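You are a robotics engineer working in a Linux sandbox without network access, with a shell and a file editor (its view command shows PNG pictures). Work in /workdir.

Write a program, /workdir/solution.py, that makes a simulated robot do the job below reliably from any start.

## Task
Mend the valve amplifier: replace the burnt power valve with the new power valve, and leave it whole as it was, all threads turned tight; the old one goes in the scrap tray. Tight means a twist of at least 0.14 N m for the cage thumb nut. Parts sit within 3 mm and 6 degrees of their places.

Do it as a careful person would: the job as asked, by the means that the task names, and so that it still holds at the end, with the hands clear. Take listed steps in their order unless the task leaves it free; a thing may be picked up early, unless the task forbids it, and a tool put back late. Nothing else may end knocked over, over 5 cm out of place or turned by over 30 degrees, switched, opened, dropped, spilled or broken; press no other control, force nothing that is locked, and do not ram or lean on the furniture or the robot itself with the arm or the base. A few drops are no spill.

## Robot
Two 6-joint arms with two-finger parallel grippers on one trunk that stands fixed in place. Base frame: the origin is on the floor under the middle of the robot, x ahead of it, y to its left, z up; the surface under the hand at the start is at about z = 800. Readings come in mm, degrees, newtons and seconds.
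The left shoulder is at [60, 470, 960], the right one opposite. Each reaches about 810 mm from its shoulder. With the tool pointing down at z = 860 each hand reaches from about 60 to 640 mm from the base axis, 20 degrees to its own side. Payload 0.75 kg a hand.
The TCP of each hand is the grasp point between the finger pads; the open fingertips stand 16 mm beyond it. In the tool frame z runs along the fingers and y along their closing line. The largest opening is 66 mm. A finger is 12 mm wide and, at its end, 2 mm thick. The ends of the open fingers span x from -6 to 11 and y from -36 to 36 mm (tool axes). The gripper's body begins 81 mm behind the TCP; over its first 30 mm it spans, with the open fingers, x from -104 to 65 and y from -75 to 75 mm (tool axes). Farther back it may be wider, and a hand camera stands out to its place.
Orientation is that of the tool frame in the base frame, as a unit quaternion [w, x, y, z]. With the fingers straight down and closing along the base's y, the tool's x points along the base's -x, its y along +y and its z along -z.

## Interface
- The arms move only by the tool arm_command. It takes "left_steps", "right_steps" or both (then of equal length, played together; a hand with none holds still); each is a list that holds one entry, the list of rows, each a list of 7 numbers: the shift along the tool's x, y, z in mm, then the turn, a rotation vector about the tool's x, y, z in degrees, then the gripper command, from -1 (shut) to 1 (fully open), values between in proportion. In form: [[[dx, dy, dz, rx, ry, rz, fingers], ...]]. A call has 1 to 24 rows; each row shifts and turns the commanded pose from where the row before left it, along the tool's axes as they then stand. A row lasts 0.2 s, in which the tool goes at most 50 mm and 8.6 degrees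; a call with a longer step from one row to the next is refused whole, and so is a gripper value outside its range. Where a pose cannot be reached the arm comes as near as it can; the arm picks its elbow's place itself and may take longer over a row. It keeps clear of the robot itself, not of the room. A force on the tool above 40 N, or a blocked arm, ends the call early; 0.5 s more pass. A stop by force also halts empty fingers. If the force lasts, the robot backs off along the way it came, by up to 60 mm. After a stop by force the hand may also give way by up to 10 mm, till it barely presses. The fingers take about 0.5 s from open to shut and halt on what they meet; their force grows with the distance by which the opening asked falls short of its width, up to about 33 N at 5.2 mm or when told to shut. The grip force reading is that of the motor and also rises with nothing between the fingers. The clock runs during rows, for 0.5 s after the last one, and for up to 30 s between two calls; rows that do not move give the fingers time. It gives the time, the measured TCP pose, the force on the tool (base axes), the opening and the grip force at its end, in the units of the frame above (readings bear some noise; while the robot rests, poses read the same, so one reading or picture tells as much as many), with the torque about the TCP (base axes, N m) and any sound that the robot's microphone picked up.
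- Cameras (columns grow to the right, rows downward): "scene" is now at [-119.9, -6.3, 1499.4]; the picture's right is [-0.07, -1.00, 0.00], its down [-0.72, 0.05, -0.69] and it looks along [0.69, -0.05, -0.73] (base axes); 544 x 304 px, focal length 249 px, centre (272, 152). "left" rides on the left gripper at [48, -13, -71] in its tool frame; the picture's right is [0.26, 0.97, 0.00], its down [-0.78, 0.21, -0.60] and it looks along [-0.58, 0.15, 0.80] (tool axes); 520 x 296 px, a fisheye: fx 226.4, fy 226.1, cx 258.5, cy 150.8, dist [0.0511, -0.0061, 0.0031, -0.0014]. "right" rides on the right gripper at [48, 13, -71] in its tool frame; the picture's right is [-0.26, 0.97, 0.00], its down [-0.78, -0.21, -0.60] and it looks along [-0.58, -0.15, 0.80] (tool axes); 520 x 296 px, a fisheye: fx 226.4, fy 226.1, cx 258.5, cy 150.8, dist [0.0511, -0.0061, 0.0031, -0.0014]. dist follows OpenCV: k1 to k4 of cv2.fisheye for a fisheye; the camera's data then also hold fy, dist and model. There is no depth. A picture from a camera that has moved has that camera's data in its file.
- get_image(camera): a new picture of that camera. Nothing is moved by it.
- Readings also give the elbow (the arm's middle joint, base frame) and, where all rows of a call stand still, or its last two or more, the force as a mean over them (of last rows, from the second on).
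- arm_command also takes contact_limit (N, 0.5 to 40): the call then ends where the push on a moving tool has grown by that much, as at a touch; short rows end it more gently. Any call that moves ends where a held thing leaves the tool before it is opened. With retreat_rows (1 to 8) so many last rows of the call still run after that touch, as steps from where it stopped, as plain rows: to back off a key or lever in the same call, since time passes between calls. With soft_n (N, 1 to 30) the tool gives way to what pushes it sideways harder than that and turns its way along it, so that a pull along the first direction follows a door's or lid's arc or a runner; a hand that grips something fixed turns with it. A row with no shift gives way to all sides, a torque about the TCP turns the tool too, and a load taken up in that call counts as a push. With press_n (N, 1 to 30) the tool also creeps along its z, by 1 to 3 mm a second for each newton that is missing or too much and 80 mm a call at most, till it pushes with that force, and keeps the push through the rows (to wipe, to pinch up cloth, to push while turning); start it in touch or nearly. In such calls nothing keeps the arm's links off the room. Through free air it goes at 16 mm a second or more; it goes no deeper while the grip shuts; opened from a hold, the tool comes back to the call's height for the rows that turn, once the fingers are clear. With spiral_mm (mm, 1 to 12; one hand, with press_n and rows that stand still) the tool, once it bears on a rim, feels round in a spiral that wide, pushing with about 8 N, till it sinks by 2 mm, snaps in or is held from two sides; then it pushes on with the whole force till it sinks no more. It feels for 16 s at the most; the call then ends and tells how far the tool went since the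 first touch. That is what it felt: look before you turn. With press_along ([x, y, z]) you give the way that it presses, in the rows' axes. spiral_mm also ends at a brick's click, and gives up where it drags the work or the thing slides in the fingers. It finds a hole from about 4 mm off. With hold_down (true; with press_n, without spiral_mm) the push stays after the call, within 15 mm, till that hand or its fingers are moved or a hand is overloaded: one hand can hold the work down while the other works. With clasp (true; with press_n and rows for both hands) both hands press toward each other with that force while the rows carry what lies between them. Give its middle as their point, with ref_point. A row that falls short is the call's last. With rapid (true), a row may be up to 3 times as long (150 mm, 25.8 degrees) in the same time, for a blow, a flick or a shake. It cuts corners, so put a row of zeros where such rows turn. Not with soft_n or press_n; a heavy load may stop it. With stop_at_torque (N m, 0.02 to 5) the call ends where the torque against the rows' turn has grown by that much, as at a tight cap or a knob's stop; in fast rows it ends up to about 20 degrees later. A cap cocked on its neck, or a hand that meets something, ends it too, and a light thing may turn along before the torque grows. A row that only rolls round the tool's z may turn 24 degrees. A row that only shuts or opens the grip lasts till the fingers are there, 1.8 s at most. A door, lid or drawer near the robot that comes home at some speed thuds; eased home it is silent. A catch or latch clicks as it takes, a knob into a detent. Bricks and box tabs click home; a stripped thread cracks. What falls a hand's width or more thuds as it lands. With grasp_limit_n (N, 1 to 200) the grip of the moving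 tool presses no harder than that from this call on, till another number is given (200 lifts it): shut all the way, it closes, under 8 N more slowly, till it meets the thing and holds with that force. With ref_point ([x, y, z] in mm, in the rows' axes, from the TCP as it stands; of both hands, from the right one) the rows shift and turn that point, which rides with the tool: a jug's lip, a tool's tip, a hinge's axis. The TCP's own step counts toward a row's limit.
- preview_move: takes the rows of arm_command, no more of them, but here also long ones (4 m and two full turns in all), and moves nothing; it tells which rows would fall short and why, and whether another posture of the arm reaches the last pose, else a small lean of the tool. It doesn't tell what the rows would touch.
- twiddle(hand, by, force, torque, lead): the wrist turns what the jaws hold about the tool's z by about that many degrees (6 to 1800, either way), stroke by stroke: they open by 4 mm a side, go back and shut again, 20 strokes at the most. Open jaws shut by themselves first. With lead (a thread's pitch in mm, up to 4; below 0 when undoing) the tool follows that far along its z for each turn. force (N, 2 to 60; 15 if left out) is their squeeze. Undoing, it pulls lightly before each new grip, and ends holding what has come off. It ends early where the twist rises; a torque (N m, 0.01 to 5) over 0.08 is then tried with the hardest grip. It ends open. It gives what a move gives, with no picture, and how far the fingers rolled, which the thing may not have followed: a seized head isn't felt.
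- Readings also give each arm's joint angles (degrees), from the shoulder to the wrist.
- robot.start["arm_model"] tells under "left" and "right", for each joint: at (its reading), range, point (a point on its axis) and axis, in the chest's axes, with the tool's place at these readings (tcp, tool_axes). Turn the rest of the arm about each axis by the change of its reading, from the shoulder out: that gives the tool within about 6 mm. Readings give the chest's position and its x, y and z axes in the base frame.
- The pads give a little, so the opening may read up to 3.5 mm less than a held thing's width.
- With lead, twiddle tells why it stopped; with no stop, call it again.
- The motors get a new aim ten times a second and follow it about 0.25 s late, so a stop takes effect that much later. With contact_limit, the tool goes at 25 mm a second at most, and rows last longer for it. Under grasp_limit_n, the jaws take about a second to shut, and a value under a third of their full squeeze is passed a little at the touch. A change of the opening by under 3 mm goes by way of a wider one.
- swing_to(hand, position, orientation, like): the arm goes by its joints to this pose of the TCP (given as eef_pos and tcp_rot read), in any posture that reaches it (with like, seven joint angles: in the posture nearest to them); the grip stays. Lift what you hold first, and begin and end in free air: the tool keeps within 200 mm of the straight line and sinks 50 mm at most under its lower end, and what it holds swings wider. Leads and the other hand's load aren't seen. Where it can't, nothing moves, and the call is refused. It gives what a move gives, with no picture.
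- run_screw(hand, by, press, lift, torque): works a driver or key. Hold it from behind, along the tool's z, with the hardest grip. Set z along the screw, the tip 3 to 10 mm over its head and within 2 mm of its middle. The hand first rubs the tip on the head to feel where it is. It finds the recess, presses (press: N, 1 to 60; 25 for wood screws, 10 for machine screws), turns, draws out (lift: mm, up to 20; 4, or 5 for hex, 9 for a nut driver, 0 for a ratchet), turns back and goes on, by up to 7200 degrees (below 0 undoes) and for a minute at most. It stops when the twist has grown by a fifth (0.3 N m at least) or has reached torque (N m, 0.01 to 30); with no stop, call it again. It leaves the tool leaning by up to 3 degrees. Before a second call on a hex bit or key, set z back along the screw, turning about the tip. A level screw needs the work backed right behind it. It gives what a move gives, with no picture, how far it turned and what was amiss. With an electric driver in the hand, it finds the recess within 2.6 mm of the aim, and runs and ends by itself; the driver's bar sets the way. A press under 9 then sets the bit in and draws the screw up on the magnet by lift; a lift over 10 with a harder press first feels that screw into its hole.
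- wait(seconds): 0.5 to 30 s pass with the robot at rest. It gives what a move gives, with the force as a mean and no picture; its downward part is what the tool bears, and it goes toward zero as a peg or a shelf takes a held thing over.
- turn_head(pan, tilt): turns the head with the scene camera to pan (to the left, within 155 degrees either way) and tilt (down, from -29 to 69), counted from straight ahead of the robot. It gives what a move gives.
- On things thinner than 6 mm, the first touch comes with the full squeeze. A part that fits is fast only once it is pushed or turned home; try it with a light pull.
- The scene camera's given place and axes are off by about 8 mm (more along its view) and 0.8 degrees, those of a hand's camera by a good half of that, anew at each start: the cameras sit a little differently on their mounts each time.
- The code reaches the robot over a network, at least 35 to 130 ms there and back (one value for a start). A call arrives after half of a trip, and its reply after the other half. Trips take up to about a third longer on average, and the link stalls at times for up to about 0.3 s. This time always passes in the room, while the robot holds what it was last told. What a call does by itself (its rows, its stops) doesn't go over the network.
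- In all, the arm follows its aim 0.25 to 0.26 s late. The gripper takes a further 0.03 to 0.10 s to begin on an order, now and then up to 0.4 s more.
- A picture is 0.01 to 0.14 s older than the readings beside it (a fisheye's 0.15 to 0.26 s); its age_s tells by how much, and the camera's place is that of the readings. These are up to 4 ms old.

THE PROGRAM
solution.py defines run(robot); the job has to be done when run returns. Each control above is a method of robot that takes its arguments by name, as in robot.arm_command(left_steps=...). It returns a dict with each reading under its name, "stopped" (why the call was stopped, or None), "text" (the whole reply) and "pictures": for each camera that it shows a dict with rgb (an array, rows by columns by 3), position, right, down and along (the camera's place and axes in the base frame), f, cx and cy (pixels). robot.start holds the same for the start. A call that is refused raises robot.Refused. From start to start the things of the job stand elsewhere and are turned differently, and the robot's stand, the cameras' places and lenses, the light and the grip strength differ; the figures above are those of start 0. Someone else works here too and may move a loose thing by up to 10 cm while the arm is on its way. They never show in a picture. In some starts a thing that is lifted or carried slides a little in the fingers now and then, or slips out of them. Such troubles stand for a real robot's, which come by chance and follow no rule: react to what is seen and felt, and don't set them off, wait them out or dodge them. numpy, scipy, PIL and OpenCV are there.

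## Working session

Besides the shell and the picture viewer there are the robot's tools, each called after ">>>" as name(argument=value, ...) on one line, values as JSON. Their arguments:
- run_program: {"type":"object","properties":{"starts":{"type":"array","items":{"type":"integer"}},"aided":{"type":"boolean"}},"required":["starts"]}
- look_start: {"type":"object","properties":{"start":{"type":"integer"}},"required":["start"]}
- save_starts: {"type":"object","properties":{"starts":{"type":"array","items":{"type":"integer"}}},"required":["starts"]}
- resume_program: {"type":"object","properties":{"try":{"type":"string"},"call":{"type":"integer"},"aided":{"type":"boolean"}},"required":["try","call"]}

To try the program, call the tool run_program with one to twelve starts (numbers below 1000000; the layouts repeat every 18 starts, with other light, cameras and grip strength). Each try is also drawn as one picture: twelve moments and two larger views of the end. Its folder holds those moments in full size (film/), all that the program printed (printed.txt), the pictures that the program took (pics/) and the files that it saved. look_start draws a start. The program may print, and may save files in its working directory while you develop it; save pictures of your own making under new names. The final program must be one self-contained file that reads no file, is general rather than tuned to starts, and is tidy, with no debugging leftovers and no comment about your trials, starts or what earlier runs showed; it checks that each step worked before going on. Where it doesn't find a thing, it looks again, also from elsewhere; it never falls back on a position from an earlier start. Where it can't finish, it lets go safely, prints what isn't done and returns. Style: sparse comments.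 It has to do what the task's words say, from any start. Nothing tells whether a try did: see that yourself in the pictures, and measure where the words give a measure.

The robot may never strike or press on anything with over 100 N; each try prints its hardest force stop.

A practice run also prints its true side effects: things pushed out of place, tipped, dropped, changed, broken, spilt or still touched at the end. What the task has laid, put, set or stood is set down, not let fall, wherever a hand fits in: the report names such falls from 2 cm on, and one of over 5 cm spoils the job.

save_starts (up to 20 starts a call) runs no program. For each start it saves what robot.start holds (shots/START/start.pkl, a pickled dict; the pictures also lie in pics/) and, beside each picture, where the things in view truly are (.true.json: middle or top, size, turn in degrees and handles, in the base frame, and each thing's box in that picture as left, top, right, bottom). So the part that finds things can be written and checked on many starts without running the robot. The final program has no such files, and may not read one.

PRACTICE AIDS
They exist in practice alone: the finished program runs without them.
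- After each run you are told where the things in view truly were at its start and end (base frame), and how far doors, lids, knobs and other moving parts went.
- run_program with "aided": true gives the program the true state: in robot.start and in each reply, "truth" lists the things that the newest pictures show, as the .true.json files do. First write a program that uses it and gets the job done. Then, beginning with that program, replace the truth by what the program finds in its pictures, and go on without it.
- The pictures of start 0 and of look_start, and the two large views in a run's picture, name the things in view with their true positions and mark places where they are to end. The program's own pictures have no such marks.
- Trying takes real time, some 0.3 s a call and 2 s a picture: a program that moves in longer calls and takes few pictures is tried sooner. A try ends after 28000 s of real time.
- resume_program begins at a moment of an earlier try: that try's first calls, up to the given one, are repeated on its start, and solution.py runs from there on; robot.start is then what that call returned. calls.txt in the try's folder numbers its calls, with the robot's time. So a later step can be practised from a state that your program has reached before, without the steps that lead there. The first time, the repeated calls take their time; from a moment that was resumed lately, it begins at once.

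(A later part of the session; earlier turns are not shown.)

```bash
cd /workdir; cat src/a_base.py src/b_cam.py src/c_fit.py
```

```text
import copy
import itertools
from collections import namedtuple
from functools import partial

import cv2
import numpy as np
from scipy import ndimage
from scipy.linalg import block_diag
from scipy.spatial import ConvexHull
from scipy.spatial.transform import Rotation

SIDES = ("left", "right")
DOWN = np.diag([-1.0, 1.0, -1.0])
EX, EY, EZ = np.eye(3)


def unit(v):
    return np.asarray(v, float) / np.linalg.norm(v)


def rot(axis, degrees):
    return Rotation.from_rotvec(unit(axis) * np.radians(degrees)).as_matrix()


def exp(w):
    return cv2.Rodrigues(np.asarray(w, float))[0]


def log(R):
    return Rotation.from_matrix(R).as_rotvec()


def angle(R):
    return np.degrees(np.linalg.norm(log(R)))


def pose(p=(0, 0, 0), R=None):
    T = np.eye(4)
    T[:3, 3] = p
    if R is not None:
        T[:3, :3] = R
    return T


def spin(degrees, axis=EZ):
    return pose(R=rot(axis, degrees))


def raised(T, mm):
    return pose(EZ * mm) @ T


def backed(T, mm):
    return T @ pose(EZ * -mm)


def inv(T):
    return pose(-T[:3, :3].T @ T[:3, 3], T[:3, :3].T)


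def apply(T, points):
    return np.asarray(points, float) @ T[:3, :3].T + T[:3, 3]


def blend(A, B, t):
    return pose(A[:3, 3] + t * (B[:3, 3] - A[:3, 3]), A[:3, :3] @ exp(t * log(A[:3, :3].T @ B[:3, :3])))


def wrap(a):
    return (np.asarray(a) + 180.0) % 360.0 - 180.0


class Kinematics:
    """A yaw joint, two pitch joints and a ball wrist; angles in degrees."""

    UPPER, OFFSET, FORE, TOOL = 300.0, 60.0, 300.0, 199.7

    def __init__(self, model, chest):
        used = [0, 1, 3, 4, 5, 6]
        self.shoulder = np.array(model["point"][1]) + chest
        self.sign = np.sign(model["axis"][0][2])
        self.low, self.high = np.array(model["range"])[used].T

    def frames(self, q):
        s = self.sign
        R1 = exp(EZ * np.radians(s * q[0]))
        R2 = R1 @ exp(EY * np.radians(q[1]))
        R3 = R2 @ exp(EY * np.radians(q[2]))
        R4 = R3 @ exp(EZ * np.radians(s * q[3]))
        R5 = R4 @ exp(EY * np.radians(q[4]))
        R6 = R5 @ exp(EZ * np.radians(s * q[5]))
        elbow = self.shoulder + R2 @ [self.OFFSET, 0, self.UPPER]
        wrist = elbow + R3[:, 2] * self.FORE
        points = np.array([self.shoulder, self.shoulder, elbow, wrist, wrist, wrist])
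        axes = np.array([s * EZ, R1[:, 1], R1[:, 1], s * R3[:, 2], R4[:, 1], s * R5[:, 2]])
        return pose(wrist + R6[:, 2] * self.TOOL, R6), points, axes

    def forward(self, q):
        return self.frames(q)[0]

    def jacobian(self, q):
        T, points, axes = self.frames(q)
        return np.vstack([np.cross(axes, T[:3, 3] - points).T, axes.T])

    def inverse(self, T, near=None):
        """The joint angles for T, in the wrist posture of near; None if out of reach."""
        s = self.sign
        w = T[:3, 3] - T[:3, 2] * self.TOOL - self.shoulder
        upper, d = np.hypot(self.UPPER, self.OFFSET), np.linalg.norm(w)
        c = (d * d - upper ** 2 - self.FORE ** 2) / (2 * upper * self.FORE)
        if abs(c) >= 1:
            return None
        bend, skew = np.arccos(c), np.arctan2(self.OFFSET, self.UPPER)
        yaw = np.arctan2(w[1], w[0])
        pitch = np.arctan2(np.hypot(w[0], w[1]), w[2]) - np.arctan2(self.FORE * np.sin(bend), upper + self.FORE * c) - skew
        M = (exp(EZ * yaw) @ exp(EY * (pitch + bend + skew))).T @ T[:3, :3]
        a, b, c = np.degrees([np.arctan2(M[1, 2], M[0, 2]), np.arccos(np.clip(M[2, 2], -1, 1)), np.arctan2(M[2, 1], -M[2, 0])])
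        first = np.degrees([s * yaw, pitch, bend + skew])
        q, flipped = np.r_[first, s * a, b, s * c], np.r_[first, wrap(s * a + 180), -b, wrap(s * c + 180)]
        if near is None:
            return q
        for option in (q, flipped):
            option[3:] = near[3:] + wrap(option[3:] - near[3:])
        return min((q, flipped), key=lambda option: np.abs(option - near)[3:].sum())

    def margin(self, q):
        """Degrees left to the nearest joint limit or stretched posture."""
        if q is None:
            return -99.0
        return min((q - self.low).min(), (self.high - q).min(), q[2] - 24, abs(q[4]) - 8)


class View:
    """A picture with its lens; T is the camera's pose (x right, y down, z along)."""

    def __init__(self, picture):
        self.rgb = picture["rgb"].astype(np.float32)
        self.f = np.array([picture["f"], picture.get("fy", picture["f"])])
        self.c = np.array([picture["cx"], picture["cy"]])
        self.dist = np.array(picture["dist"]) if picture.get("model") == "fisheye" else None
        axes = np.array([picture["right"], picture["down"], picture["along"]]).T
        self.T = pose(picture["position"], Rotation.from_matrix(axes).as_matrix())
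        self.size = np.array(self.rgb.shape[1::-1])
        self.smooth = cv2.GaussianBlur(self.rgb, (0, 0), 0.7)
        self.light = cv2.GaussianBlur((self.rgb / 255) ** 2.2, (0, 0), 0.6)
        self.tone = tones(self.smooth)
        wood = wood_tone(self.rgb)
        self.cast = np.float32((4.9, 0, 0) if wood is None else wood - (0, 0.3, -0.4))

    def shows(self, pixels):
        inside = ((pixels > 2) & (pixels < self.size - 3)).all(-1)
        return inside if self.dist is None else inside & (((pixels - self.c) ** 2).sum(-1) < (1.1 * self.f[0]) ** 2)

    def bend(self, theta):
        t = theta * theta
        k = self.dist
        return theta * (1 + t * (k[0] + t * (k[1] + t * (k[2] + t * k[3]))))

    def lens(self, P):
        if self.dist is None:
            return P[..., :2] / np.maximum(P[..., 2:], 1e-6) * self.f + self.c
        r = np.hypot(P[..., 0], P[..., 1]) + 1e-9
        theta = np.arctan2(r, P[..., 2])
        scale = (self.bend(np.minimum(theta, 1.4)) + np.maximum(theta - 1.4, 0)) / r
        return P[..., :2] * scale[..., None] * self.f + self.c

    def project(self, points):
        return self.lens(apply(inv(self.T), points))

    def rays(self, pixels):
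        m = (np.asarray(pixels, float) - self.c) / self.f
        r = np.linalg.norm(m, axis=-1, keepdims=True) + 1e-9
        if self.dist is None:
            theta = np.arctan(r)
        else:
            grid = np.linspace(0, 1.45, 400)
            theta = np.interp(r, self.bend(grid), grid)
        return np.concatenate([m / r * np.sin(theta), np.cos(theta)], -1) @ self.T[:3, :3].T

    def on_plane(self, pixels, z):
        d = self.rays(pixels)
        return self.T[:3, 3] + d * ((z - self.T[2, 3]) / np.minimum(d[..., 2:], -1e-3))


# Surface colours as bounds on (log brightness, log red/green, log blue/green), with bare wood at (0, 0.3, -0.4).
COLOURS = {
    "blue": ((-1.5, -1.2, 0.02), (0.3, -0.14, 0.7)),
    "cream": ((-0.9, -0.08, -0.36), (1.0, 0.16, 0.0)),
    "wood": ((-0.9, 0.17, -0.62), (0.6, 0.5, -0.22)),
    "dark": ((-4.0, -0.1, -0.28), (-0.55, 0.22, 0.3)),
    "shade": ((-4.0, -0.3, -0.8), (-0.55, 0.6, 0.4)),
    "grey": ((-2.0, -0.1, -0.3), (1.0, 0.19, 0.2)),
    "steel": ((-2.0, -0.1, -0.3), (-0.1, 0.22, 0.2)),
    "brass": ((-1.1, 0.08, -1.5), (0.7, 0.5, -0.55)),
    "red": ((-2.2, 0.62, -0.52), (0.2, 2.0, 0.3)),
    "maroon": ((-2.2, 0.48, -0.4), (-0.5, 0.9, 0.1)),
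    "smoke": ((-3.0, 0.1, -0.4), (-0.7, 0.36, 0.1)),
    "white": ((-0.1, -0.05, -0.2), (1.0, 0.14, 0.2)),
}
NAMES = list(COLOURS)
SOFTNESS = np.array([0.2, 0.07, 0.07], np.float32)


def tones(rgb):
    l = np.log(rgb + 12.0)
    return np.stack([l[..., 1], l[..., 0] - l[..., 1], l[..., 2] - l[..., 1]], -1)


def likeness(tone, low, high):
    excess = np.maximum(np.maximum(low - tone, tone - high), 0) / SOFTNESS
    return np.exp(-0.5 * (excess ** 2).sum(-1))


def wood_tone(rgb):
    """The tone of the bench, which fills most of any picture taken downward."""
    t = tones(cv2.blur(rgb, (3, 3))[::2, ::2]).reshape(-1, 3)
    t = t[(t[:, 0] > 4.1) & (t[:, 0] < 5.45) & (t[:, 1] - t[:, 2] > 0.38) & (t[:, 1] < 0.6) & (t[:, 2] > -0.85)]
    return np.median(t, 0) if len(t) > 300 else None


class Solid:
    """The convex hull of some points, grown by a radius."""

    def __init__(self, points, colour, radius=0.0, weight=1.0):
        self.points, self.colour, self.radius, self.weight = np.array(points, float), colour, radius, weight
        planes = ConvexHull(self.points).equations
        self.planes = planes[np.unique(planes.round(4), axis=0, return_index=True)[1]]

    def at(self, T):
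        other = copy.copy(self)
        other.points, other.planes = apply(T, self.points), self.planes @ inv(T)
        return other

    def hit(self, eye, rays):
        gap = self.planes[:, :3] @ eye + self.planes[:, 3] - 0.6 * self.radius
        slope = rays @ self.planes[:, :3].T
        t = -gap / np.where(slope == 0, 1e-12, slope)
        near, far = np.where(slope < 0, t, 0).max(1), np.where(slope >= 0, t, np.inf).min(1)
        return np.where(near < far, near, np.inf)

    def outline(self, eye, step):
        """Points of the silhouette, about step radians apart, and their outward normals."""
        d = self.points - eye
        face = self.planes[np.argmax(self.planes[:, :3] @ eye + self.planes[:, 3]), :3]
        depth = -d @ face
        if depth.min() < 0.5:
            return np.zeros((0, 3)), np.zeros((0, 3))
        across = np.linalg.svd(face[None])[2][1:]
        a = d[ConvexHull(d @ across.T / depth[:, None]).vertices]
        b = np.roll(a, -1, 0)
        normals = np.cross(a, b)
        arcs = np.arctan2(np.linalg.norm(normals, axis=1), (a * b).sum(1))
        normals /= np.linalg.norm(normals, axis=1, keepdims=True) + 1e-12
        normals *= -np.sign((normals @ d.mean(0)).sum())
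        ends = np.cumsum(arcs)
        s = np.arange(step / 2, ends[-1], step)
        k = np.searchsorted(ends, s)
        before, after = s - ends[k] + arcs[k], ends[k] - s
        wa, wb = np.sin(after) / np.linalg.norm(a[k], axis=1), np.sin(before) / np.linalg.norm(b[k], axis=1)
        P = (a[k] * wa[:, None] + b[k] * wb[:, None]) / (wa + wb)[:, None]
        sharp = (normals * np.roll(normals, 1, 0)).sum(1) < 0.8
        keep = ~(sharp[k] & (before < 0.007)) & ~(np.roll(sharp, -1)[k] & (after < 0.007))
        return (eye + P + self.radius * normals[k])[keep], normals[k][keep]


def box(x, y, z, colour=None, radius=0.0, weight=1.0):
    spans = [(a + radius, b - radius) for a, b in (x, y, z)]
    return Solid(list(itertools.product(*spans)), colour, radius, weight)


def ring(r, z, x=0.0, y=0.0, n=24):
    a = np.arange(n) * 2 * np.pi / n
    return np.c_[x + r * np.cos(a), y + r * np.sin(a), np.full(n, float(z))]


def drum(r, z, colour=None, x=0.0, y=0.0, weight=1.0, n=24):
    return Solid(np.vstack([ring(r, h, x, y, n) for h in z]), colour, 0.0, weight)


def dome(r, z, colour, weight=1.0):
    rings = [ring(r * np.cos(t), z[1] - r + r * np.sin(t), n=16) for t in (0, 0.4, 0.8, 1.15, 1.45)]
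    return Solid(np.vstack([ring(r, z[0], n=16)] + rings), colour, 0.0, weight)


def shell(solids, step):
    """Points all over the solids' surfaces."""
    points = [s.points for s in solids]
    for s in solids:
        for corners in s.points[ConvexHull(s.points).simplices]:
            n = int(np.ptp(corners, axis=0).max() / step * 1.5) + 1
            points.append(np.array([(i, j, n - i - j) for i in range(n + 1) for j in range(n + 1 - i)]) @ corners / n)
    points = np.vstack(points)
    first = np.unique((points / step).round(), axis=0, return_index=True)[1]
    return points[np.union1d(first, np.arange(sum(len(s.points) for s in solids)))]


def placed(solids, T):
    return [s.at(T) for s in solids]


def sample(image, pixels):
    flat = pixels.reshape(len(pixels), -1, 2).astype(np.float32)
    return cv2.remap(image, flat, None, cv2.INTER_LINEAR, borderMode=cv2.BORDER_REPLICATE).reshape(pixels.shape[:-1] + image.shape[2:])


Edges = namedtuple("Edges", "points normals inner outer weight owner")


def visible_edges(view, solids, others, spacing=4.0):
    """Silhouette points of the solids that nothing hides, with the colours on their two sides."""
    eye, pixel = view.T[:3, 3], 1 / view.f[0]
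    found = [s.outline(eye, spacing * pixel) if s.weight else (np.zeros((0, 3)),) * 2 for s in solids]
    P, N = (np.vstack(part) for part in zip(*found))
    owner = np.repeat(np.arange(len(solids)), [len(p) for p, _ in found])
    keep = view.shows(view.project(P))
    P, N, owner = P[keep], N[keep], owner[keep]
    distance = np.linalg.norm(P - eye, axis=1)
    rays = (P - eye) / distance[:, None]
    everything, index = solids + others, np.arange(len(P))
    probes = np.vstack([rays - 2 * pixel * N, rays + 2.5 * pixel * N])
    depth = np.array([s.hit(eye, probes) for s in everything]).reshape(len(everything), 2, len(P))
    depth[owner, 0, index] = np.minimum(depth[owner, 0, index], distance) - 0.3
    depth[owner, 1, index] = np.inf
    colours = np.array([NAMES.index(s.colour) if s.colour else -1 for s in everything])
    behind = depth[:, 1].min(0)
    inner, outer = colours[owner], np.where(np.isfinite(behind), colours[depth[:, 1].argmin(0)], -1)
    keep = (depth[:, 0].argmin(0) == owner) & (behind > distance - 6) & (inner != outer)
    weight = np.array([s.weight for s in solids])[owner]
    return Edges(*(a[keep] for a in (P, N, inner, outer, weight, owner)))


def profiles_3d(view, edges, steps):
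    reach = np.linalg.norm(edges.points - view.T[:3, 3], axis=1) / view.f[0]
    return edges.points[:, None] + edges.normals[:, None] * (reach[:, None] * steps)[..., None]


def fits_colours(edges, inside, outside):
    low, high = (np.array([c[i] for c in COLOURS.values()], np.float32)[:, None] for i in (0, 1))
    own, spilt = (likeness(tone, low[edges.inner], high[edges.inner]) for tone in (inside, outside))
    behind, through = (likeness(tone, low[edges.outer], high[edges.outer]) for tone in (outside, inside))
    score = own * (1 - 0.85 * spilt) * np.where(edges.outer[:, None] < 0, 0.7, np.maximum(behind, 0.25))
    # Against the mat an edge shows even in deep shade.
    return np.maximum(score, 0.6 * (edges.outer[:, None] == NAMES.index("blue")) * behind * (1 - through))


def find_edges(view, edges, span):
    """How many pixels outward each edge really lies, and how well it shows."""
    steps = np.arange(-span - 2.5, span + 2.6, 0.5)
    pixels = view.project(profiles_3d(view, edges, steps))
    colour = sample(view.smooth, pixels)
    tone = tones(colour) - view.cast
    change = np.linalg.norm(colour[:, 6:-4] - colour[:, 4:-6], axis=2)
    level = colour[:, 5:-5].sum(2) / 3 + 25
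    peak = np.zeros(change.shape, bool)
    peak[:, 1:-1] = (change[:, 1:-1] >= change[:, :-2]) & (change[:, 1:-1] > change[:, 2:])
    quality = peak * fits_colours(edges, tone[:, :-10], tone[:, 10:]) * np.clip(change / level / 0.12, 0, 1) ** 2
    quality *= view.shows(pixels[:, 5:-5])
    k = np.argmax(quality * np.sqrt(change) * np.exp(-0.5 * (steps[5:-5] / span) ** 2), 1)
    i = np.arange(len(k))
    light = sample(view.light, pixels[i[:, None], k[:, None] + np.arange(11)])
    rise = np.diff(light, axis=1)
    slope = np.maximum((rise * rise[:, 3:7].sum(1, keepdims=True)).sum(2), 0) + 1e-12
    slope = np.maximum(slope - 0.5 * slope.max(1, keepdims=True), 0)
    return steps[5:-5][k] + slope @ np.arange(-2.25, 2.3, 0.5) / slope.sum(1), quality[i, k]


def twist(x, pivot):
    R = exp(x[3:])
    return pose(pivot + x[:3] - R @ pivot, R)


def edge_rows(view, edges, pivot):
    scale = view.f[0] / np.linalg.norm(edges.points - view.T[:3, 3], axis=1)
    return np.c_[edges.normals, np.cross(edges.points - pivot, edges.normals)] * scale[:, None]


def spread(mm, degrees, R=np.eye(3)):
    """A covariance of small moves, given along the axes R."""
    B = np.kron(np.eye(2), R) * np.r_[np.broadcast_to(mm, 3), np.radians(np.broadcast_to(degrees, 3))]
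    return B @ B.T


def move_about(D, pivot):
    return np.r_[apply(D, pivot) - pivot, log(D[:3, :3])]


Fit = namedtuple("Fit", "T share count total cov")


def fit(scenes, solids, T0, pivot, prior, spans=(8, 5, 3, 2.5), start=None):
    """Moves the solids from the pose T0 onto their edges in the scenes, each a view with the other solids in it."""
    stiffness = np.linalg.inv(prior)
    x = np.zeros(6) if start is None else move_about(start @ inv(T0), pivot)
    for span in spans:
        body = placed(solids, twist(x, pivot) @ T0)
        rows = []
        for view, others in scenes:
            edges = visible_edges(view, body, others)
            if len(edges.points):
                rows.append(np.c_[edge_rows(view, edges, pivot + x[:3]), np.array(find_edges(view, edges, span)).T, edges.weight])
        if not rows:
            return Fit(T0, 0.0, 0, 0, prior)
        rows = np.vstack(rows)
        # Close up, a pixel is finer than the shapes are known.
        grain = np.maximum(0.6 * np.linalg.norm(rows[:, :3], axis=1), 1)
        J, offset, quality, weight = rows[:, :6] / grain[:, None], rows[:, 6] / grain, rows[:, 7], rows[:, 8]
        step = np.zeros(6)
        for width in np.geomspace(span, max(0.5, span / 6), 6):
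            w = weight * quality / (1 + ((offset - J @ step) / width) ** 2) ** 2 / max(1.0, span / 3) ** 2
            H = J.T @ (J * w[:, None]) + stiffness
            step = np.linalg.solve(H, J.T @ (w * offset) - stiffness @ x)
        x = np.r_[x[:3] + step[:3], log(exp(step[3:]) @ exp(x[3:]))]
    good = (np.abs(offset - J @ step) < 1.0) & (quality > 0.2)
    return Fit(twist(x, pivot) @ T0, np.average(good, weights=weight), int(good.sum()), len(good), np.linalg.inv(H))


def best_move(view, solids, others, moves, pivot, gap=2.5, spacing=8.0):
    """Of many small moves about the pivot, the one that best lays the solids' edges on their colours."""
    edges = visible_edges(view, solids, others, spacing)
    if len(edges.points) < 6:
        return np.eye(4), 0.0
    scores = []
    for chunk in np.array_split(moves, len(moves) // 1000 + 1):
        turn = view.T[:3, :3].T @ Rotation.from_rotvec(chunk[:, 3:]).as_matrix()
        shift = apply(inv(view.T), pivot + chunk[:, :3])
        points = profiles_3d(view, edges, np.array([-gap, gap])) - pivot
        inside, outside = (view.lens(np.einsum("kij,nj->nki", turn, points[:, s]) + shift) for s in (0, 1))
        score = fits_colours(edges, *(sample(view.tone, p) - view.cast for p in (inside, outside)))
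        scores.append(edges.weight @ (score * view.shows(inside)) / (edges.weight.sum() + 2))
    scores = np.concatenate(scores)
    return twist(moves[scores.argmax()], pivot), scores.max()


def resemblance(view, solids, others):
    """How well the picture's colours fill the solids, and how little the first one's colour spills round it."""
    corners, eye = view.project(np.vstack([s.points for s in solids])), view.T[:3, 3]
    low, high = corners.min(0), corners.max(0)
    rim = 0.15 * np.ptp(view.project(solids[0].points), axis=0).max() + 2
    pixels = np.stack(np.meshgrid(*np.linspace(low - rim, high + rim, 48).T), -1).reshape(-1, 2)
    rays, tone = view.rays(pixels), sample(view.tone, pixels[:, None])[:, 0] - view.cast
    depth = np.array([s.hit(eye, rays) for s in solids])
    owner = np.where(np.isfinite(depth.min(0)), depth.argmin(0), -1)
    clear = view.shows(pixels)
    for other in others:
        front = other.hit(eye, rays)
        clear &= ~np.where(owner < 0, np.isfinite(front) & (other.colour == solids[0].colour), front < depth.min(0) - 8)
    fill = [likeness(tone, *np.float32(COLOURS[s.colour])) for s in solids]
    own = clear & (owner == 0)
    spilt = fill[0][clear & (owner < 0)].sum()
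    score = fill[0][own].sum() / (own.sum() + spilt + 0.3 * (~clear & (owner == 0)).sum() + 1)
    rest = [fill[k][clear & (owner == k)] for k in range(1, len(solids))]
    return score * (sum(part.sum() for part in rest) + 4) / (sum(map(len, rest)) + 8) if rest else score ** 2


def lattice(spans, steps, R=np.eye(3)):
    """Moves on a grid: three shifts in mm and three turns in degrees, along the axes R."""
    axes = [np.arange(-(a // b), a // b + 1) * b if a else [0.0] for a, b in zip(spans, steps)]
    grid = np.array(list(itertools.product(*axes)), float)
    return np.c_[grid[:, :3] @ R.T, np.radians(grid[:, 3:]) @ R.T]
```

```bash
cd /workdir; cat src/x_log.py src/x_fault.py src/x_trace.py; cat dbg.py t_path.py
```

```text
import os, pickle, traceback, time, json
np.set_printoptions(precision=2, suppress=True, linewidth=200)
RESUME = json.load(open('/workdir/resume.json')) if os.path.exists('/workdir/resume.json') else None
LOG, STATE, LIVE, FIRST, JOB, STEP = [], {}, {}, [], [], [0]
SHAPES = dict(AMPLIFIER=AMPLIFIER, CAGE=CAGE, NUT=NUT, VALVE=VALVE, BURNT=BURNT, TRAY=TRAY)
def snapshot():
    s = {k: {a: b for a, b in vars(o).items() if a not in ('robot', 'reply', 'kin', 'found', 'arms')} for k, o in LIVE.items()}
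    if JOB:
        j = JOB[0]
        s['things'] = [dict({a: b for a, b in vars(t).items() if a not in ('shape', 'arm', 'shell', 'scenes')}, arm=t.arm and t.arm.side, shape=([k for k, v in SHAPES.items() if v is t.shape] + [None])[0]) for t in j.things]
        s['job'] = dict(old=j.old and j.things.index(j.old), step=STEP[0], rest={a: b for a, b in vars(j).items() if type(b) in (np.ndarray, float, int, bool, tuple)})
    return pickle.dumps(s)
def saved():
    return pickle.loads(pickle.load(open('/workdir/runs/%s/state.pkl' % RESUME[0], 'rb'))[RESUME[1]])
_init = Arm.__init__
def init(self, robot, side):
    if RESUME:
        now = robot.start; robot.start = pickle.load(open('/workdir/runs/%s/log.pkl' % RESUME[0], 'rb'))['start']
        _init(self, robot, side); FIRST.append(robot.start); robot.start = now
        vars(self).update(saved()[side])
    else:
        _init(self, robot, side)
    LIVE[side] = self
Arm.__init__ = init
_jinit = Job.__init__
def jinit(self, robot):
    _jinit(self, robot); JOB.append(self)
    if RESUME:
        s = saved()
        for t, d in zip(self.things, s['things']):
            shape = SHAPES.get(d['shape'], t.shape); d.pop('centre', 0); d.pop('missed', 0); vars(t).update(d); t.shape = shape; t.scenes = []; t.arm = d['arm'] and LIVE[d['arm']]
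        self.old = s['job']['old'] and self.things[s['job']['old']]; vars(self).update(s['job']['rest']); STEP[0] = s['job']['step']
Job.__init__ = jinit
_steps = Job.steps
def steps(self):
    def marked(k, name, f):
        STEP[0] = k; note('== [%d] t=%.0f step %d %s' % (self.robot.n, self.robot.clock, k, name)); return f()
    all_ = [(name, partial(marked, k, name, f)) for k, (name, f) in enumerate(_steps(self))]
    return all_[STEP[0]:(RESUME[2] if RESUME and len(RESUME) > 2 else None)]
Job.steps = steps
OUT = open("notes.txt", "w")
def note(*a):
    print(*a, file=OUT, flush=True)
def truth(r, name):
    t = r['truth']; t = t['things'] if isinstance(t, dict) else t
    return [x for x in t if x['name'] == name and 'centre' in x]
class Proxy:
    def __init__(s, robot):
        s._r = robot; s.start = robot.start; s.Refused = robot.Refused; s.n = RESUME[1] if RESUME else 0; s.clock = 0
    def __getattr__(s, name):
        def call(**kw):
            STATE[s.n] = snapshot()
            try:
                r = getattr(s._r, name)(**kw)
            except s.Refused as e:
                note('  [%d] REFUSED' % s.n, name, e); raise
            s.n += 1; s.clock = r.get('clock') or s.clock
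            LOG.append(dict(kind='call', n=s.n, name=name, kw=kw, r=r))
            if r.get('stopped'): note('  [%d] STOPPED' % s.n, r['stopped'])
            if r.get('heard'): note('  [%d] SOUND' % s.n, r['heard'])
            return r
        return call
_picture = Arm.picture
def picture(self):
    v = _picture(self)
    LOG.append(dict(kind='look', n=self.robot.n, side=self.side, T=v.T, tool=self.tool, mount=self.mount(self.errors), errors=self.errors.copy(), opening=self.opening, sure=True, stand=self.stand(self.errors), q=self.q))
    return v
Arm.picture = picture
_look = Bench.look
def look(self, arm):
    v = _look(self, arm)
    note('  [%d] look' % self.robot.n, arm.side, v.amp.count, round(v.amp.share, 2), 'tool', arm.tool[:3, 3], 'amp', show(self.amp.T))
    return v
Bench.look = look
_cal = Bench.calibrate
def cal(self, arm):
    _cal(self, arm); e = arm.errors
    note('  [%d] calibrated' % self.robot.n, arm.side, e[:6], arm.stand(e)[:3, 3], e[12:15], np.degrees(e[15:]))
Bench.calibrate = cal
def show(x):
    if isinstance(x, Thing): return x.name
    if isinstance(x, View): return ''
    if isinstance(x, Arm): return x.side
    if isinstance(x, np.ndarray) and x.shape == (4, 4): return 'T%s/%s' % (x[:3, 3], np.degrees(log(x[:3, :3])).round(1))
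    if isinstance(x, (list, tuple)): return '[%d]' % len(x) if len(x) > 4 else '(' + ' '.join(map(show, x)) + ')'
    return '%.2f' % x if isinstance(x, float) else str(x)
def traced(cls, name):
    f = getattr(cls, name)
    def g(self, *a, **k):
        try:
            r = f(self, *a, **k)
        except (Trouble, Lost) as e:
            note('  [%d] %s !! %r' % (self.robot.n, name, e)); raise
        th = [x for x in a if isinstance(x, Thing)]
        arm = [x for x in self.arms if x.out]
        note('  [%d] %s(%s) -> %s' % (self.robot.n, name, ' '.join(show(x) for x in a if not isinstance(x, (list, np.ndarray))), show(r)), *([('T=' + show(th[0].T)) if th[0].T is not None else 'held=' + show(inv(th[0].held)) if th[0].arm else 'lost'] if th else []),
             *(['F', arm[0].force, 'o', arm[0].opening] if arm and name in ('close', 'lower', 'comes_off', 'check_held') else []),
             *(['fit', self.found.count, round(self.found.share, 2)] if name.startswith('check') else []),
             *(['slid', round(self.slid.share, 2), np.array(apart(self.slid.T, self.found.T))] if name.startswith('check') else []), *([self.filled] if name == 'tray_is_filled' else []))
        return r
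    setattr(cls, name, g)
for cls, names in ((Bench, 'confirm find'), (Hands, 'plan roll check check_held close lower goes_in put'), (Job, 'centre_on comes_off tighten recover tray_is_filled')):
    for name in names.split():
        if hasattr(cls, name): traced(cls, name)
_run = run
def run(robot):
    p = Proxy(robot)
    try:
        _run(p)
    except Exception:
        note(traceback.format_exc()); print(traceback.format_exc()[-600:])
    finally:
        note('calls', p.n, 'cpu', time.process_time(), 'clock', p.clock)
        STATE[p.n] = snapshot(); pickle.dump(STATE, open('state.pkl', 'wb'))
        pickle.dump(dict(start=FIRST[0] if FIRST else robot.start, log=LOG), open('log.pkl', 'wb'))


FAULT = list(RESUME[3:]) if RESUME else []
_bring = Bench.bring
def bring(self, arm, T, opening=None):
    held = [t for t in self.things if t.arm is arm]
    for f in FAULT:
        if f[0] == 'drop' and held and f[1] in held[0].name:
            FAULT.remove(f)
            path = self.route(arm, arm.joints(T)); k = max(1, int(len(path) * f[2]))
            arm.follow(path[:k], free=False); note('DROP at', show(arm.tool @ held[0].held))
            arm.grip(66); arm.grip(0)
            return arm.follow(path[k:]) if k < len(path) else None
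        if f[0] == 'shift' and (f[5] == 'any' or held):
            FAULT.remove(f)
            t = [t for t in self.things if f[1] in t.name][0]
            t.T = pose((f[2], f[3], 0)) @ t.T @ spin(f[4]); t.scenes = []; note('SHIFT', t.name)
            raise Trouble('injected')
    return _bring(self, arm, T, opening)
Bench.bring = bring


_lean = Arm.lean_on
def lean(self, goal, step=4.0):
    _lean(self, goal, step); note('  [%d] lean' % self.robot.n, 'off', (self.tool - goal)[:3, 3], 'F', self.force)
Arm.lean_on = lean
from dev import *
import sys
exec(src('a_base','b_cam','c_fit','d_things','e_arm','f_bench','g_hands','h_job'))
G=globals(); SH=dict(AMPLIFIER=AMPLIFIER, CAGE=CAGE, NUT=NUT, VALVE=VALVE, BURNT=BURNT, TRAY=TRAY)
_c={}
def data(run):
    if run not in _c: _c[run]=load(run),pickle.load(open(f'/workdir/runs/{run}/state.pkl','rb'))
    return _c[run]
def job_at(run,n):
    """state after call n (and the computing that followed it)"""
    D,S=data(run); s=pickle.loads(S[n])
    class R:
        start=D['start']; Refused=KeyError
    j=Job(R)
    for a in j.arms:
        vars(a).update(s[a.side])
    for t,d in zip(j.things,s['things']):
        shape=SH.get(d['shape'],t.shape); d.pop('centre',0); vars(t).update(d); t.shape=shape; t.arm=d['arm'] and j.arms[SIDES.index(d['arm'])]
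    j.old=s['job']['old'] and j.things[s['job']['old']]; vars(j).update(s['job']['rest'])
    return j
def call(run,n): return [e for e in data(run)[0]['log'] if e['kind']=='call' and e['n']==n][0]
def view_at(run,n):
    D,S=data(run); e=[e for e in D['log'] if e['kind']=='look' and e['n']==n][0]; r=call(run,n)['r']
    v=View(r['pictures'][e['side']]); v.T=e['T']; v.tool=e['T']@inv(e['mount']); v.hand=placed(fingers(e['opening']),v.tool); v.sure=e['sure']; v.side=e['side']; v.truth=r.get('truth'); v.e=e
    return v
def look_ns(run,lo=0,hi=10**9): return [e['n'] for e in data(run)[0]['log'] if e['kind']=='look' and lo<=e['n']<=hi]
def tr(r,name):
    t=r['truth'] if isinstance(r,dict) and 'truth' in r else r; t=t['things'] if isinstance(t,dict) else t
    return [x for x in t if x['name']==name and 'centre' in x]
def draw(run,n,who=None,s=2,box=None,amp=False):
    j=job_at(run,n); v=view_at(run,n)
    who=dict(amp=1,cage=2,tray=3,new=4,n0=5,n1=6,old=7,good=8)[who]; t=j.things[who]
    T=t.T if t.T is not None else v.tool@t.held
    return overlay(G,v,placed(t.shape.solids,T),j.scenery(v,j.things[who])+(placed(FITTINGS,T) if who==1 else []),s,box=box)
def ents(run,lo,hi):
    for e in data(run)[0]['log']:
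        if e['kind']=='call' and lo<=e['n']<=hi: yield e
from dbg import *
def path(run,n):
    e=call(run,n); j=job_at(run,n-1)
    for a in j.arms:
        rows=e['kw'].get(a.side+'_steps')
        if not rows: continue
        T=a.command; q=a.q; th=[t for t in j.things if t.arm is a]; o=[]
        for r in rows[0]:
            T=T@pose(r[:3],exp(np.radians(r[3:6]))); q=a.kin.inverse(T,q); P=a.place(q+a.sag)
            o.append((P@th[0].held if th else P)[:3,3].round().astype(int).tolist())
        print(n,a.side,th and th[0].name,round(e['r']['clock'],1),o,e['r'].get('stopped'))
if __name__=='__main__':
    for n in sys.argv[2:]: path(sys.argv[1],int(n))
```

```bash
cd /workdir; export OMP_NUM_THREADS=1; grep -v ' look ' runs/045_start677/notes.txt | sed 's/  */ /g' | cut -c1-200 | awk '/step 11/{f=1} f' | head -30; python3 t_path.py 045_start677 $(seq 529 545) 2>&1 | cut -c1-330; ls runs | tail -14
```

```text
== [528] t=1200 step 11 screw a thumb nut on tight
 [528] plan(thumb nut amplifier) -> (left T[ 0. 0. 21.6]/[ 0. 180. 0.] T[ 34.23 86.12 852.7 ]/[ 0. 0. -90.7] 1.00) T=T[ 34.23 86.12 852.7 ]/[ 0. 0. -90.7]
 [533] check(thumb nut ) -> None T=T[ 35.83 85.4 852.71]/[ 0. 0. -90.9] fit 26 0.87 slid 0.9 [0.09 0. ]
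 [536] check(thumb nut 1.50) -> None T=T[ 35.63 85.69 852.71]/[ 0. 0. -91.1] fit 37 0.9 slid 0.93 [0.2 0. ]
 [542] close(thumb nut left) -> None held=T[-0.4 -0. 22.6]/[ -0.5 179.9 0.1] F [ 0.5 -0.1 -0.5] o 20.3
 [545] check_held(thumb nut) -> held=T[-0.49 -0.05 22.52]/[ -0.5 180. 0.1] F [-1.2 0.7 -0.9] o 20.3 fit 34 0.97 slid 0.97 [1.38 0.22]
 [546] STOPPED stopped in row 8 (left hand): the held thing left the tool; the commanded pose is now the measured one
 [546] put !! Trouble('the left hand was stopped: stopped in row 8 (left hand): the held thing left the tool; the commanded pose is now the measured one')
 [547] SOUND thud, thud
 [549] recover() -> None
== [549] t=1236 step 11 screw a thumb nut on tight
 [618] find !! Lost("the thumb nut can't be found")
 [620] recover() -> None
calls 621 cpu 105.96534611 clock 1431.2
529 right [] 1205.4 [[-3, -95, 930], [-1, -106, 944], [1, -122, 962], [2, -139, 979], [2, -157, 996], [0, -175, 1012], [-2, -194, 1027], [-5, -213, 1041], [-10, -232, 1055], [-16, -252, 1067], [-22, -272, 1078], [-30, -291, 1088], [-39, -311, 1097], [-49, -331, 1105], [-60, -350, 1112], [-71, -369, 1117], [-84, -388, 1121], [-97
530 right [] 1206.2 [[-138, -452, 1121]] None
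531 left [] 1207.3 [[-139, 293, 1123], [-139, 293, 1123]] None
532 left [] 1212.7 [[-133, 288, 1122], [-124, 280, 1119], [-110, 268, 1114], [-98, 256, 1107], [-85, 244, 1100], [-73, 232, 1092], [-62, 219, 1083], [-50, 207, 1073], [-40, 195, 1063], [-30, 183, 1051], [-20, 171, 1039], [-11, 159, 1026], [-3, 147, 1012], [5, 136, 998], [12, 125, 983], [19, 114, 967], [25, 104, 951], [30, 93, 93
534 left [] 1214.6 [[36, 85, 924], [38, 85, 926], [39, 85, 927], [39, 85, 927], [39, 85, 927], [36, 85, 919]] None
535 left [] 1217.2 [[35, 87, 908], [35, 87, 903], [34, 86, 895], [34, 86, 888], [33, 86, 880], [33, 86, 875], [33, 86, 872], [33, 86, 872], [33, 86, 872], [36, 85, 880]] None
537 left [] 1219.2 [[34, 87, 873], [34, 88, 869], [34, 88, 865], [34, 88, 865], [34, 88, 865], [36, 86, 874]] None
538 left [] 1220.8 [[37, 84, 883], [37, 84, 883], [37, 84, 883], [36, 86, 874]] None
539 left [] 1222.1 [[37, 84, 884], [37, 84, 884], [37, 84, 884], [36, 86, 874]] None
540 left [] 1223.5 [[37, 83, 884], [37, 83, 884], [37, 83, 884], [36, 86, 874]] None
541 left [] 1224.8 [[38, 82, 884], [38, 82, 884], [38, 82, 884], [36, 86, 874]] None
542 left [] 1226.0 [[36, 86, 874], [36, 86, 874]] None
543 left thumb nut 1227.9 [[38, 84, 863], [38, 84, 866], [38, 84, 869], [38, 84, 872], [38, 84, 874], [38, 84, 875], [38, 84, 875]] None
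544 left thumb nut 1230.1 [[38, 84, 877], [38, 84, 884], [38, 84, 894], [38, 84, 901], [38, 84, 904], [38, 84, 904], [38, 84, 904], [36, 86, 894]] None
043_start243
044_start243
045_start552
045_start559
045_start579
045_start603
045_start629
045_start635
045_start656
045_start677
045_start698
045_start706
045_start720
045_start750
```

```bash
cd /workdir; export OMP_NUM_THREADS=1; sed 's/  */ /g' runs/045_start629/notes.txt | cut -c1-200 | awk '/step 9 /{f=1} f' | head -70; cat t_cage4.py; python3 t_path.py 045_start677 546
```

```text
== [332] t=845 step 9 put the cage back
 [332] plan(cage amplifier) -> (right T[ 0. -3.19 83.15]/[-119.3 -119.3 -15.7] T[ 1.6 -440.25 800.08]/[ 0. 0. 90.] 1.00) T=T[ 1.6 -440.25 800.08]/[ 0. 0. 90.]
 [336] look right 0 0.0 tool [ 11.23 -440.37 924.06] amp T[0.24 0.63 0. ]/[ 0. 0. -0.1]
 [336] check(cage ) -> None T=T[ 1.6 -440.12 800.16]/[-0. 0. 89.9] fit 297 0.7 slid 0.7 [0.11 0.02]
 [340] look right 0 0.0 tool [ 6.17 -440.03 891.09] amp T[0.24 0.63 0. ]/[ 0. 0. -0.1]
 [340] check(cage 1.50) -> None T=T[ 1.53 -440.25 800.27]/[-0. 0. 90.] fit 345 0.67 slid 0.67 [0.14 0.01]
 [344] close(cage right) -> None held=T[ 0. -3.12 83.29]/[-119.2 -119.3 -15.3] F [-1.2 -0.3 -0.5] o 51.1
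 [347] look right 0 0.0 tool [ 2.76 -440.24 899.62] amp T[0.24 0.63 0. ]/[ 0. 0. -0.1]
 [347] check_held(cage) -> held=T[ 0.11 -3.06 83.22]/[-119.2 -119.3 -15.4] F [ 0.9 0.3 -2.5] o 51.1 fit 335 0.68 slid 0.67 [0.06 0.07]
 [350] look right 24 0.96 tool [ 2.99 -1.16 1027.73] amp T[0.24 0.63 0. ]/[ 0. 0. -0.1]
 [350] check_held(cage) -> held=T[ 0.13 -2.95 83.23]/[-119.2 -119.4 -15.4] F [ 0.1 0. -1.6] o 51.1 fit 311 0.69 slid 0.69 [0.03 0.08]
 [354] look right 41 0.79 tool [ 0.18 -2.52 949.54] amp T[0.4 0.56 0. ]/[ 0. 0. -0.2]
 [354] check_held(cage) -> held=T[ 0.12 -2.89 83.25]/[-119.2 -119.4 -15.4] F [ 0.3 -0.2 -1. ] o 51.1 fit 268 0.63 slid 0.63 [0.05 0.1 ]
 [371] lower(cage 13.20) -> -0.04 held=T[ 0.12 -2.89 83.25]/[-119.2 -119.4 -15.4] F [-0.5 -2.2 7.8] o 51.1
 [371] goes_in(cage 9.20) -> True held=T[ 0.12 -2.89 83.25]/[-119.2 -119.4 -15.4]
 [372] put(cage amplifier 9.20) -> right T=T[ 0.4 0.56 852.7 ]/[ 0. 0. -0.2]
 [374] look right 42 0.64 tool [ 0.77 -13.52 978.74] amp T[0.36 0.45 0. ]/[ 0. 0. -0.2]
 [374] check !! Trouble('the cage is not where it was')
 [376] recover() -> None
== [376] t=925 step 9 put the cage back
 [378] look right 87 0.62 tool [-127.85 -11.15 1044.56] amp T[0.52 0.4 0. ]/[ 0. 0. -0.1]
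 [380] look right 86 0.6 tool [-122.42 -13.79 1031.4 ] amp T[0.61 0.44 0. ]/[ 0. 0. -0.1]
 [383] look right 91 0.69 tool [ 43.63 -12.83 1077.85] amp T[0.6 0.49 0. ]/[ 0. 0. -0.1]
 [383] confirm(cage) -> False T=T[ 0.6 0.49 852.7 ]/[ 0. 0. -0.1]
 [385] look right 79 0.69 tool [ -23.53 -120.94 982.42] amp T[0.58 0.58 0. ]/[ 0. 0. -0.1]
 [387] look right 123 0.79 tool [-132.54 -27.48 951.95] amp T[0.68 0.72 0. ]/[ 0. 0. -0.1]
 [389] look right 115 0.93 tool [ 117.34 -117.43 948.82] amp T[0.68 0.51 0. ]/[ 0. 0. -0.1]
 [391] look right 117 0.85 tool [-108.06 77.24 910.73] amp T[0.87 0.5 0. ]/[ 0. 0. -0.]
 [394] look right 27 0.49 tool [ 34.65 -144.74 979.01] amp T[0.87 0.5 0. ]/[ 0. 0. -0.]
 [398] look left 25 0.64 tool [ 41.06 174.98 949.98] amp T[0.83 0.75 0. ]/[ 0. 0. -0.]
 [401] look right 26 0.9 tool [ 30.77 -193.73 950.37] amp T[0.85 0.63 0. ]/[ 0. 0. -0.]
 [403] look right 4 0.57 tool [ -96.45 -348.7 952.7 ] amp T[0.85 0.63 0. ]/[ 0. 0. -0.]
 [406] look right 96 0.73 tool [ 47.12 -14.61 1083.08] amp T[0.84 0.65 0. ]/[ 0. 0. -0.]
 [409] look right 91 0.74 tool [-173.84 -92.96 977.6 ] amp T[0.91 0.72 0. ]/[ 0. 0. -0.]
 [411] look right 66 0.92 tool [-209.24 76.94 952.09] amp T[0.88 0.83 0. ]/[ 0. 0. -0.1]
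 [414] look left 114 0.96 tool [117.49 119.21 947.31] amp T[0.71 0.89 0. ]/[ 0. 0. -0.1]
 [416] look left 67 0.7 tool [129.13 183.37 946.52] amp T[0.19 0.57 0. ]/[ 0. 0. -0.1]
 [421] look right 48 0.79 tool [ 24.51 -250.96 990.98] amp T[0.38 0.64 0. ]/[ 0. 0. -0.]
 [426] look left 59 0.97 tool [179.25 203.65 993.31] amp T[0.1 0.92 0. ]/[ 0. 0. -0.]
 [430] look right 49 0.83 tool [ 150.99 -309.67 947.21] amp T[0.16 0.92 0. ]/[ 0. 0. -0.]
 [432] look right 0 0.0 tool [ 136.83 -451.98 947.7 ] amp T[0.16 0.92 0. ]/[ 0. 0. -0.]
 [436] look left 98 0.78 tool [-139.91 81.72 1004.09] amp T[0.35 0.74 0. ]/[ 0. 0. -0.]
 [438] look left 112 0.82 tool [-108.65 57.07 1034.65] amp T[0.58 0.62 0. ]/[ 0. 0. -0.]
 [441] look left 109 0.8 tool [ 44.14 13.15 1076.74] amp T[0.86 0.41 0. ]/[ 0. 0. -0.]
 [441] confirm(cage) -> True T=T[ 1.62 0.58 851.6 ]/[-0. 0. -0.6]
 [441] find(cage) -> None T=T[ 1.62 0.58 851.6 ]/[-0. 0. -0.6]
 [441] plan(cage amplifier) -> (right T[ 0. -3.19 83.15]/[-119.3 -119.3 -15.7] T[ 1.62 0.58 851.6 ]/[-0. 0. -0.6] 1.00) T=T[ 1.62 0.58 851.6 ]/[-0. 0. -0.6]
 [446] look right 47 0.68 tool [ 0.18 -11.48 969.54] amp T[0.68 0.35 0. ]/[ 0. 0. -0.1]
 [446] check(cage ) -> None T=T[ 0.47 0.54 851.7 ]/[-0. -0. -0.5] fit 151 0.41 slid 0.4 [0.36 0.05]
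 [452] look right 26 0.48 tool [ -0.09 -4.25 940.31] amp T[0.68 0.35 0. ]/[ 0. 0. -0.1]
 [452] check !! Trouble('the cage is not where it was')
 [454] recover() -> None
== [454] t=1195 step 9 put the cage back
 [456] look right 93 0.65 tool [-127.53 -13.44 1044.1 ] amp T[0.72 0.41 0. ]/[ 0. 0. -0.]
 [458] look right 88 0.61 tool [-121.25 -11.26 1032.26] amp T[0.73 0.44 0. ]/[ 0. 0. -0.]
 [461] look right 89 0.67 tool [ 43.24 -12.24 1075.05] amp T[0.69 0.38 0. ]/[ 0. 0. -0.]
 [461] confirm(cage) -> False T=T[ 0.48 0.57 851.7 ]/[-0. -0. -0.5]
 [463] look right 77 0.68 tool [ -22.31 -120.88 983.98] amp T[0.73 0.48 0. ]/[ 0. 0. -0.]
 [465] look right 119 0.76 tool [-132.16 -28.05 952.94] amp T[0.88 0.6 0. ]/[ 0. 0. -0.]
 [467] look right 111 0.91 tool [ 117.52 -117.72 948.9 ] amp T[0.78 0.46 0. ]/[ 0. 0. -0.1]
 [469] look right 114 0.82 tool [-105.51 76.57 913.15] amp T[1.03 0.57 0. ]/[ 0. 0. -0.1]
 [472] look right 19 0.34 tool [ 33.74 -143.91 975.37] amp T[1.03 0.57 0. ]/[ 0. 0. -0.1]
 [475] look left 25 0.66 tool [ 40.01 176.18 949.06] amp T[0.98 0.88 0. ]/[ 0. 0. -0.]
 [478] look right 34 0.97 tool [ 30.74 -191.8 950.24] amp T[0.93 0.7 0. ]/[ 0. 0. -0.]
 [480] look right 6 0.6 tool [ -98.19 -349.73 953.52] amp T[0.93 0.7 0. ]/[ 0. 0. -0.]
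 [483] look right 90 0.69 tool [ 47.61 -12.33 1080.14] amp T[0.95 0.73 0. ]/[ 0. 0. -0.1]
 [486] look right 91 0.76 tool [-175.53 -93.53 975.85] amp T[0.89 0.65 0. ]/[ 0. 0. -0.1]
 [488] look right 64 0.89 tool [-208.18 77.11 949.22] amp T[0.85 0.69 0. ]/[ 0. 0. -0.1]
 [492] look left 110 0.94 tool [119.09 119.95 948.31] amp T[0.78 0.87 0. ]/[ 0. 0. -0.1]
 [494] look left 77 0.77 tool [129.23 183.05 948.72] amp T[0.57 0.73 0. ]/[ 0. 0. -0.]
from dbg import *
def loadv():
    for r,n,d,rgb,o,T in pickle.load(open('tmp/cageviews.pkl','rb')):
        v=View(dict(rgb=rgb,f=1,cx=0,cy=0,right=EX,down=EY,along=EZ,position=(0,0,0))); vars(v).update(d); O=[]
        for x in o: s=Solid.__new__(Solid); vars(s).update(x); O.append(s)
        yield r,n,v,O,T
def sh(v,o,S,T): f=fit([(v,o)],S,T,T[:3,3],spread(0.03,0.01),(2.5,)); return f.share,f.count
if __name__=='__main__':
  rng=np.random.default_rng(0); R=[]
  OUT=[box((-26,26),(-52,52),(0,93.9),'dark')]+FEET
  for r,n,v,o,T in loadv():
    a=rng.uniform(0,6.3); W=pose(rng.uniform(6,40)*np.array((np.cos(a),np.sin(a),0)))@T@spin(rng.uniform(-8,8)); W=refine([(v,o)],CAGE,W,2).T
    far=apart(W,T)[0]>4
    R.append([T[2,3]>850,far]+[x for P in (T,W) for S in (CAGE.solids,CAGE.hulls,OUT) for x in sh(v,o,S,P)])
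  R=np.array(R)
  for k,name in enumerate(('solids','hulls','out')):
    for lab,m,c in (('home',R[:,0]==1,2),('parked',R[:,0]==0,2),('wrong',R[:,1]==1,8)):
        print(name,lab,m.sum(),np.percentile(R[m,c+2*k],[0,5,50,90,100]),np.percentile(R[m,c+2*k+1],[0,5,50,90,100]))
546 left thumb nut 1232.8 [[32, 84, 900], [23, 85, 901], [10, 85, 902], [1, 86, 903], [-2, 86, 903], [-2, 86, 903], [-2, 86, 903], [-1, 88, 896]] stopped in row 8 (left hand): the held thing left the tool; the commanded pose is now the measured one
```

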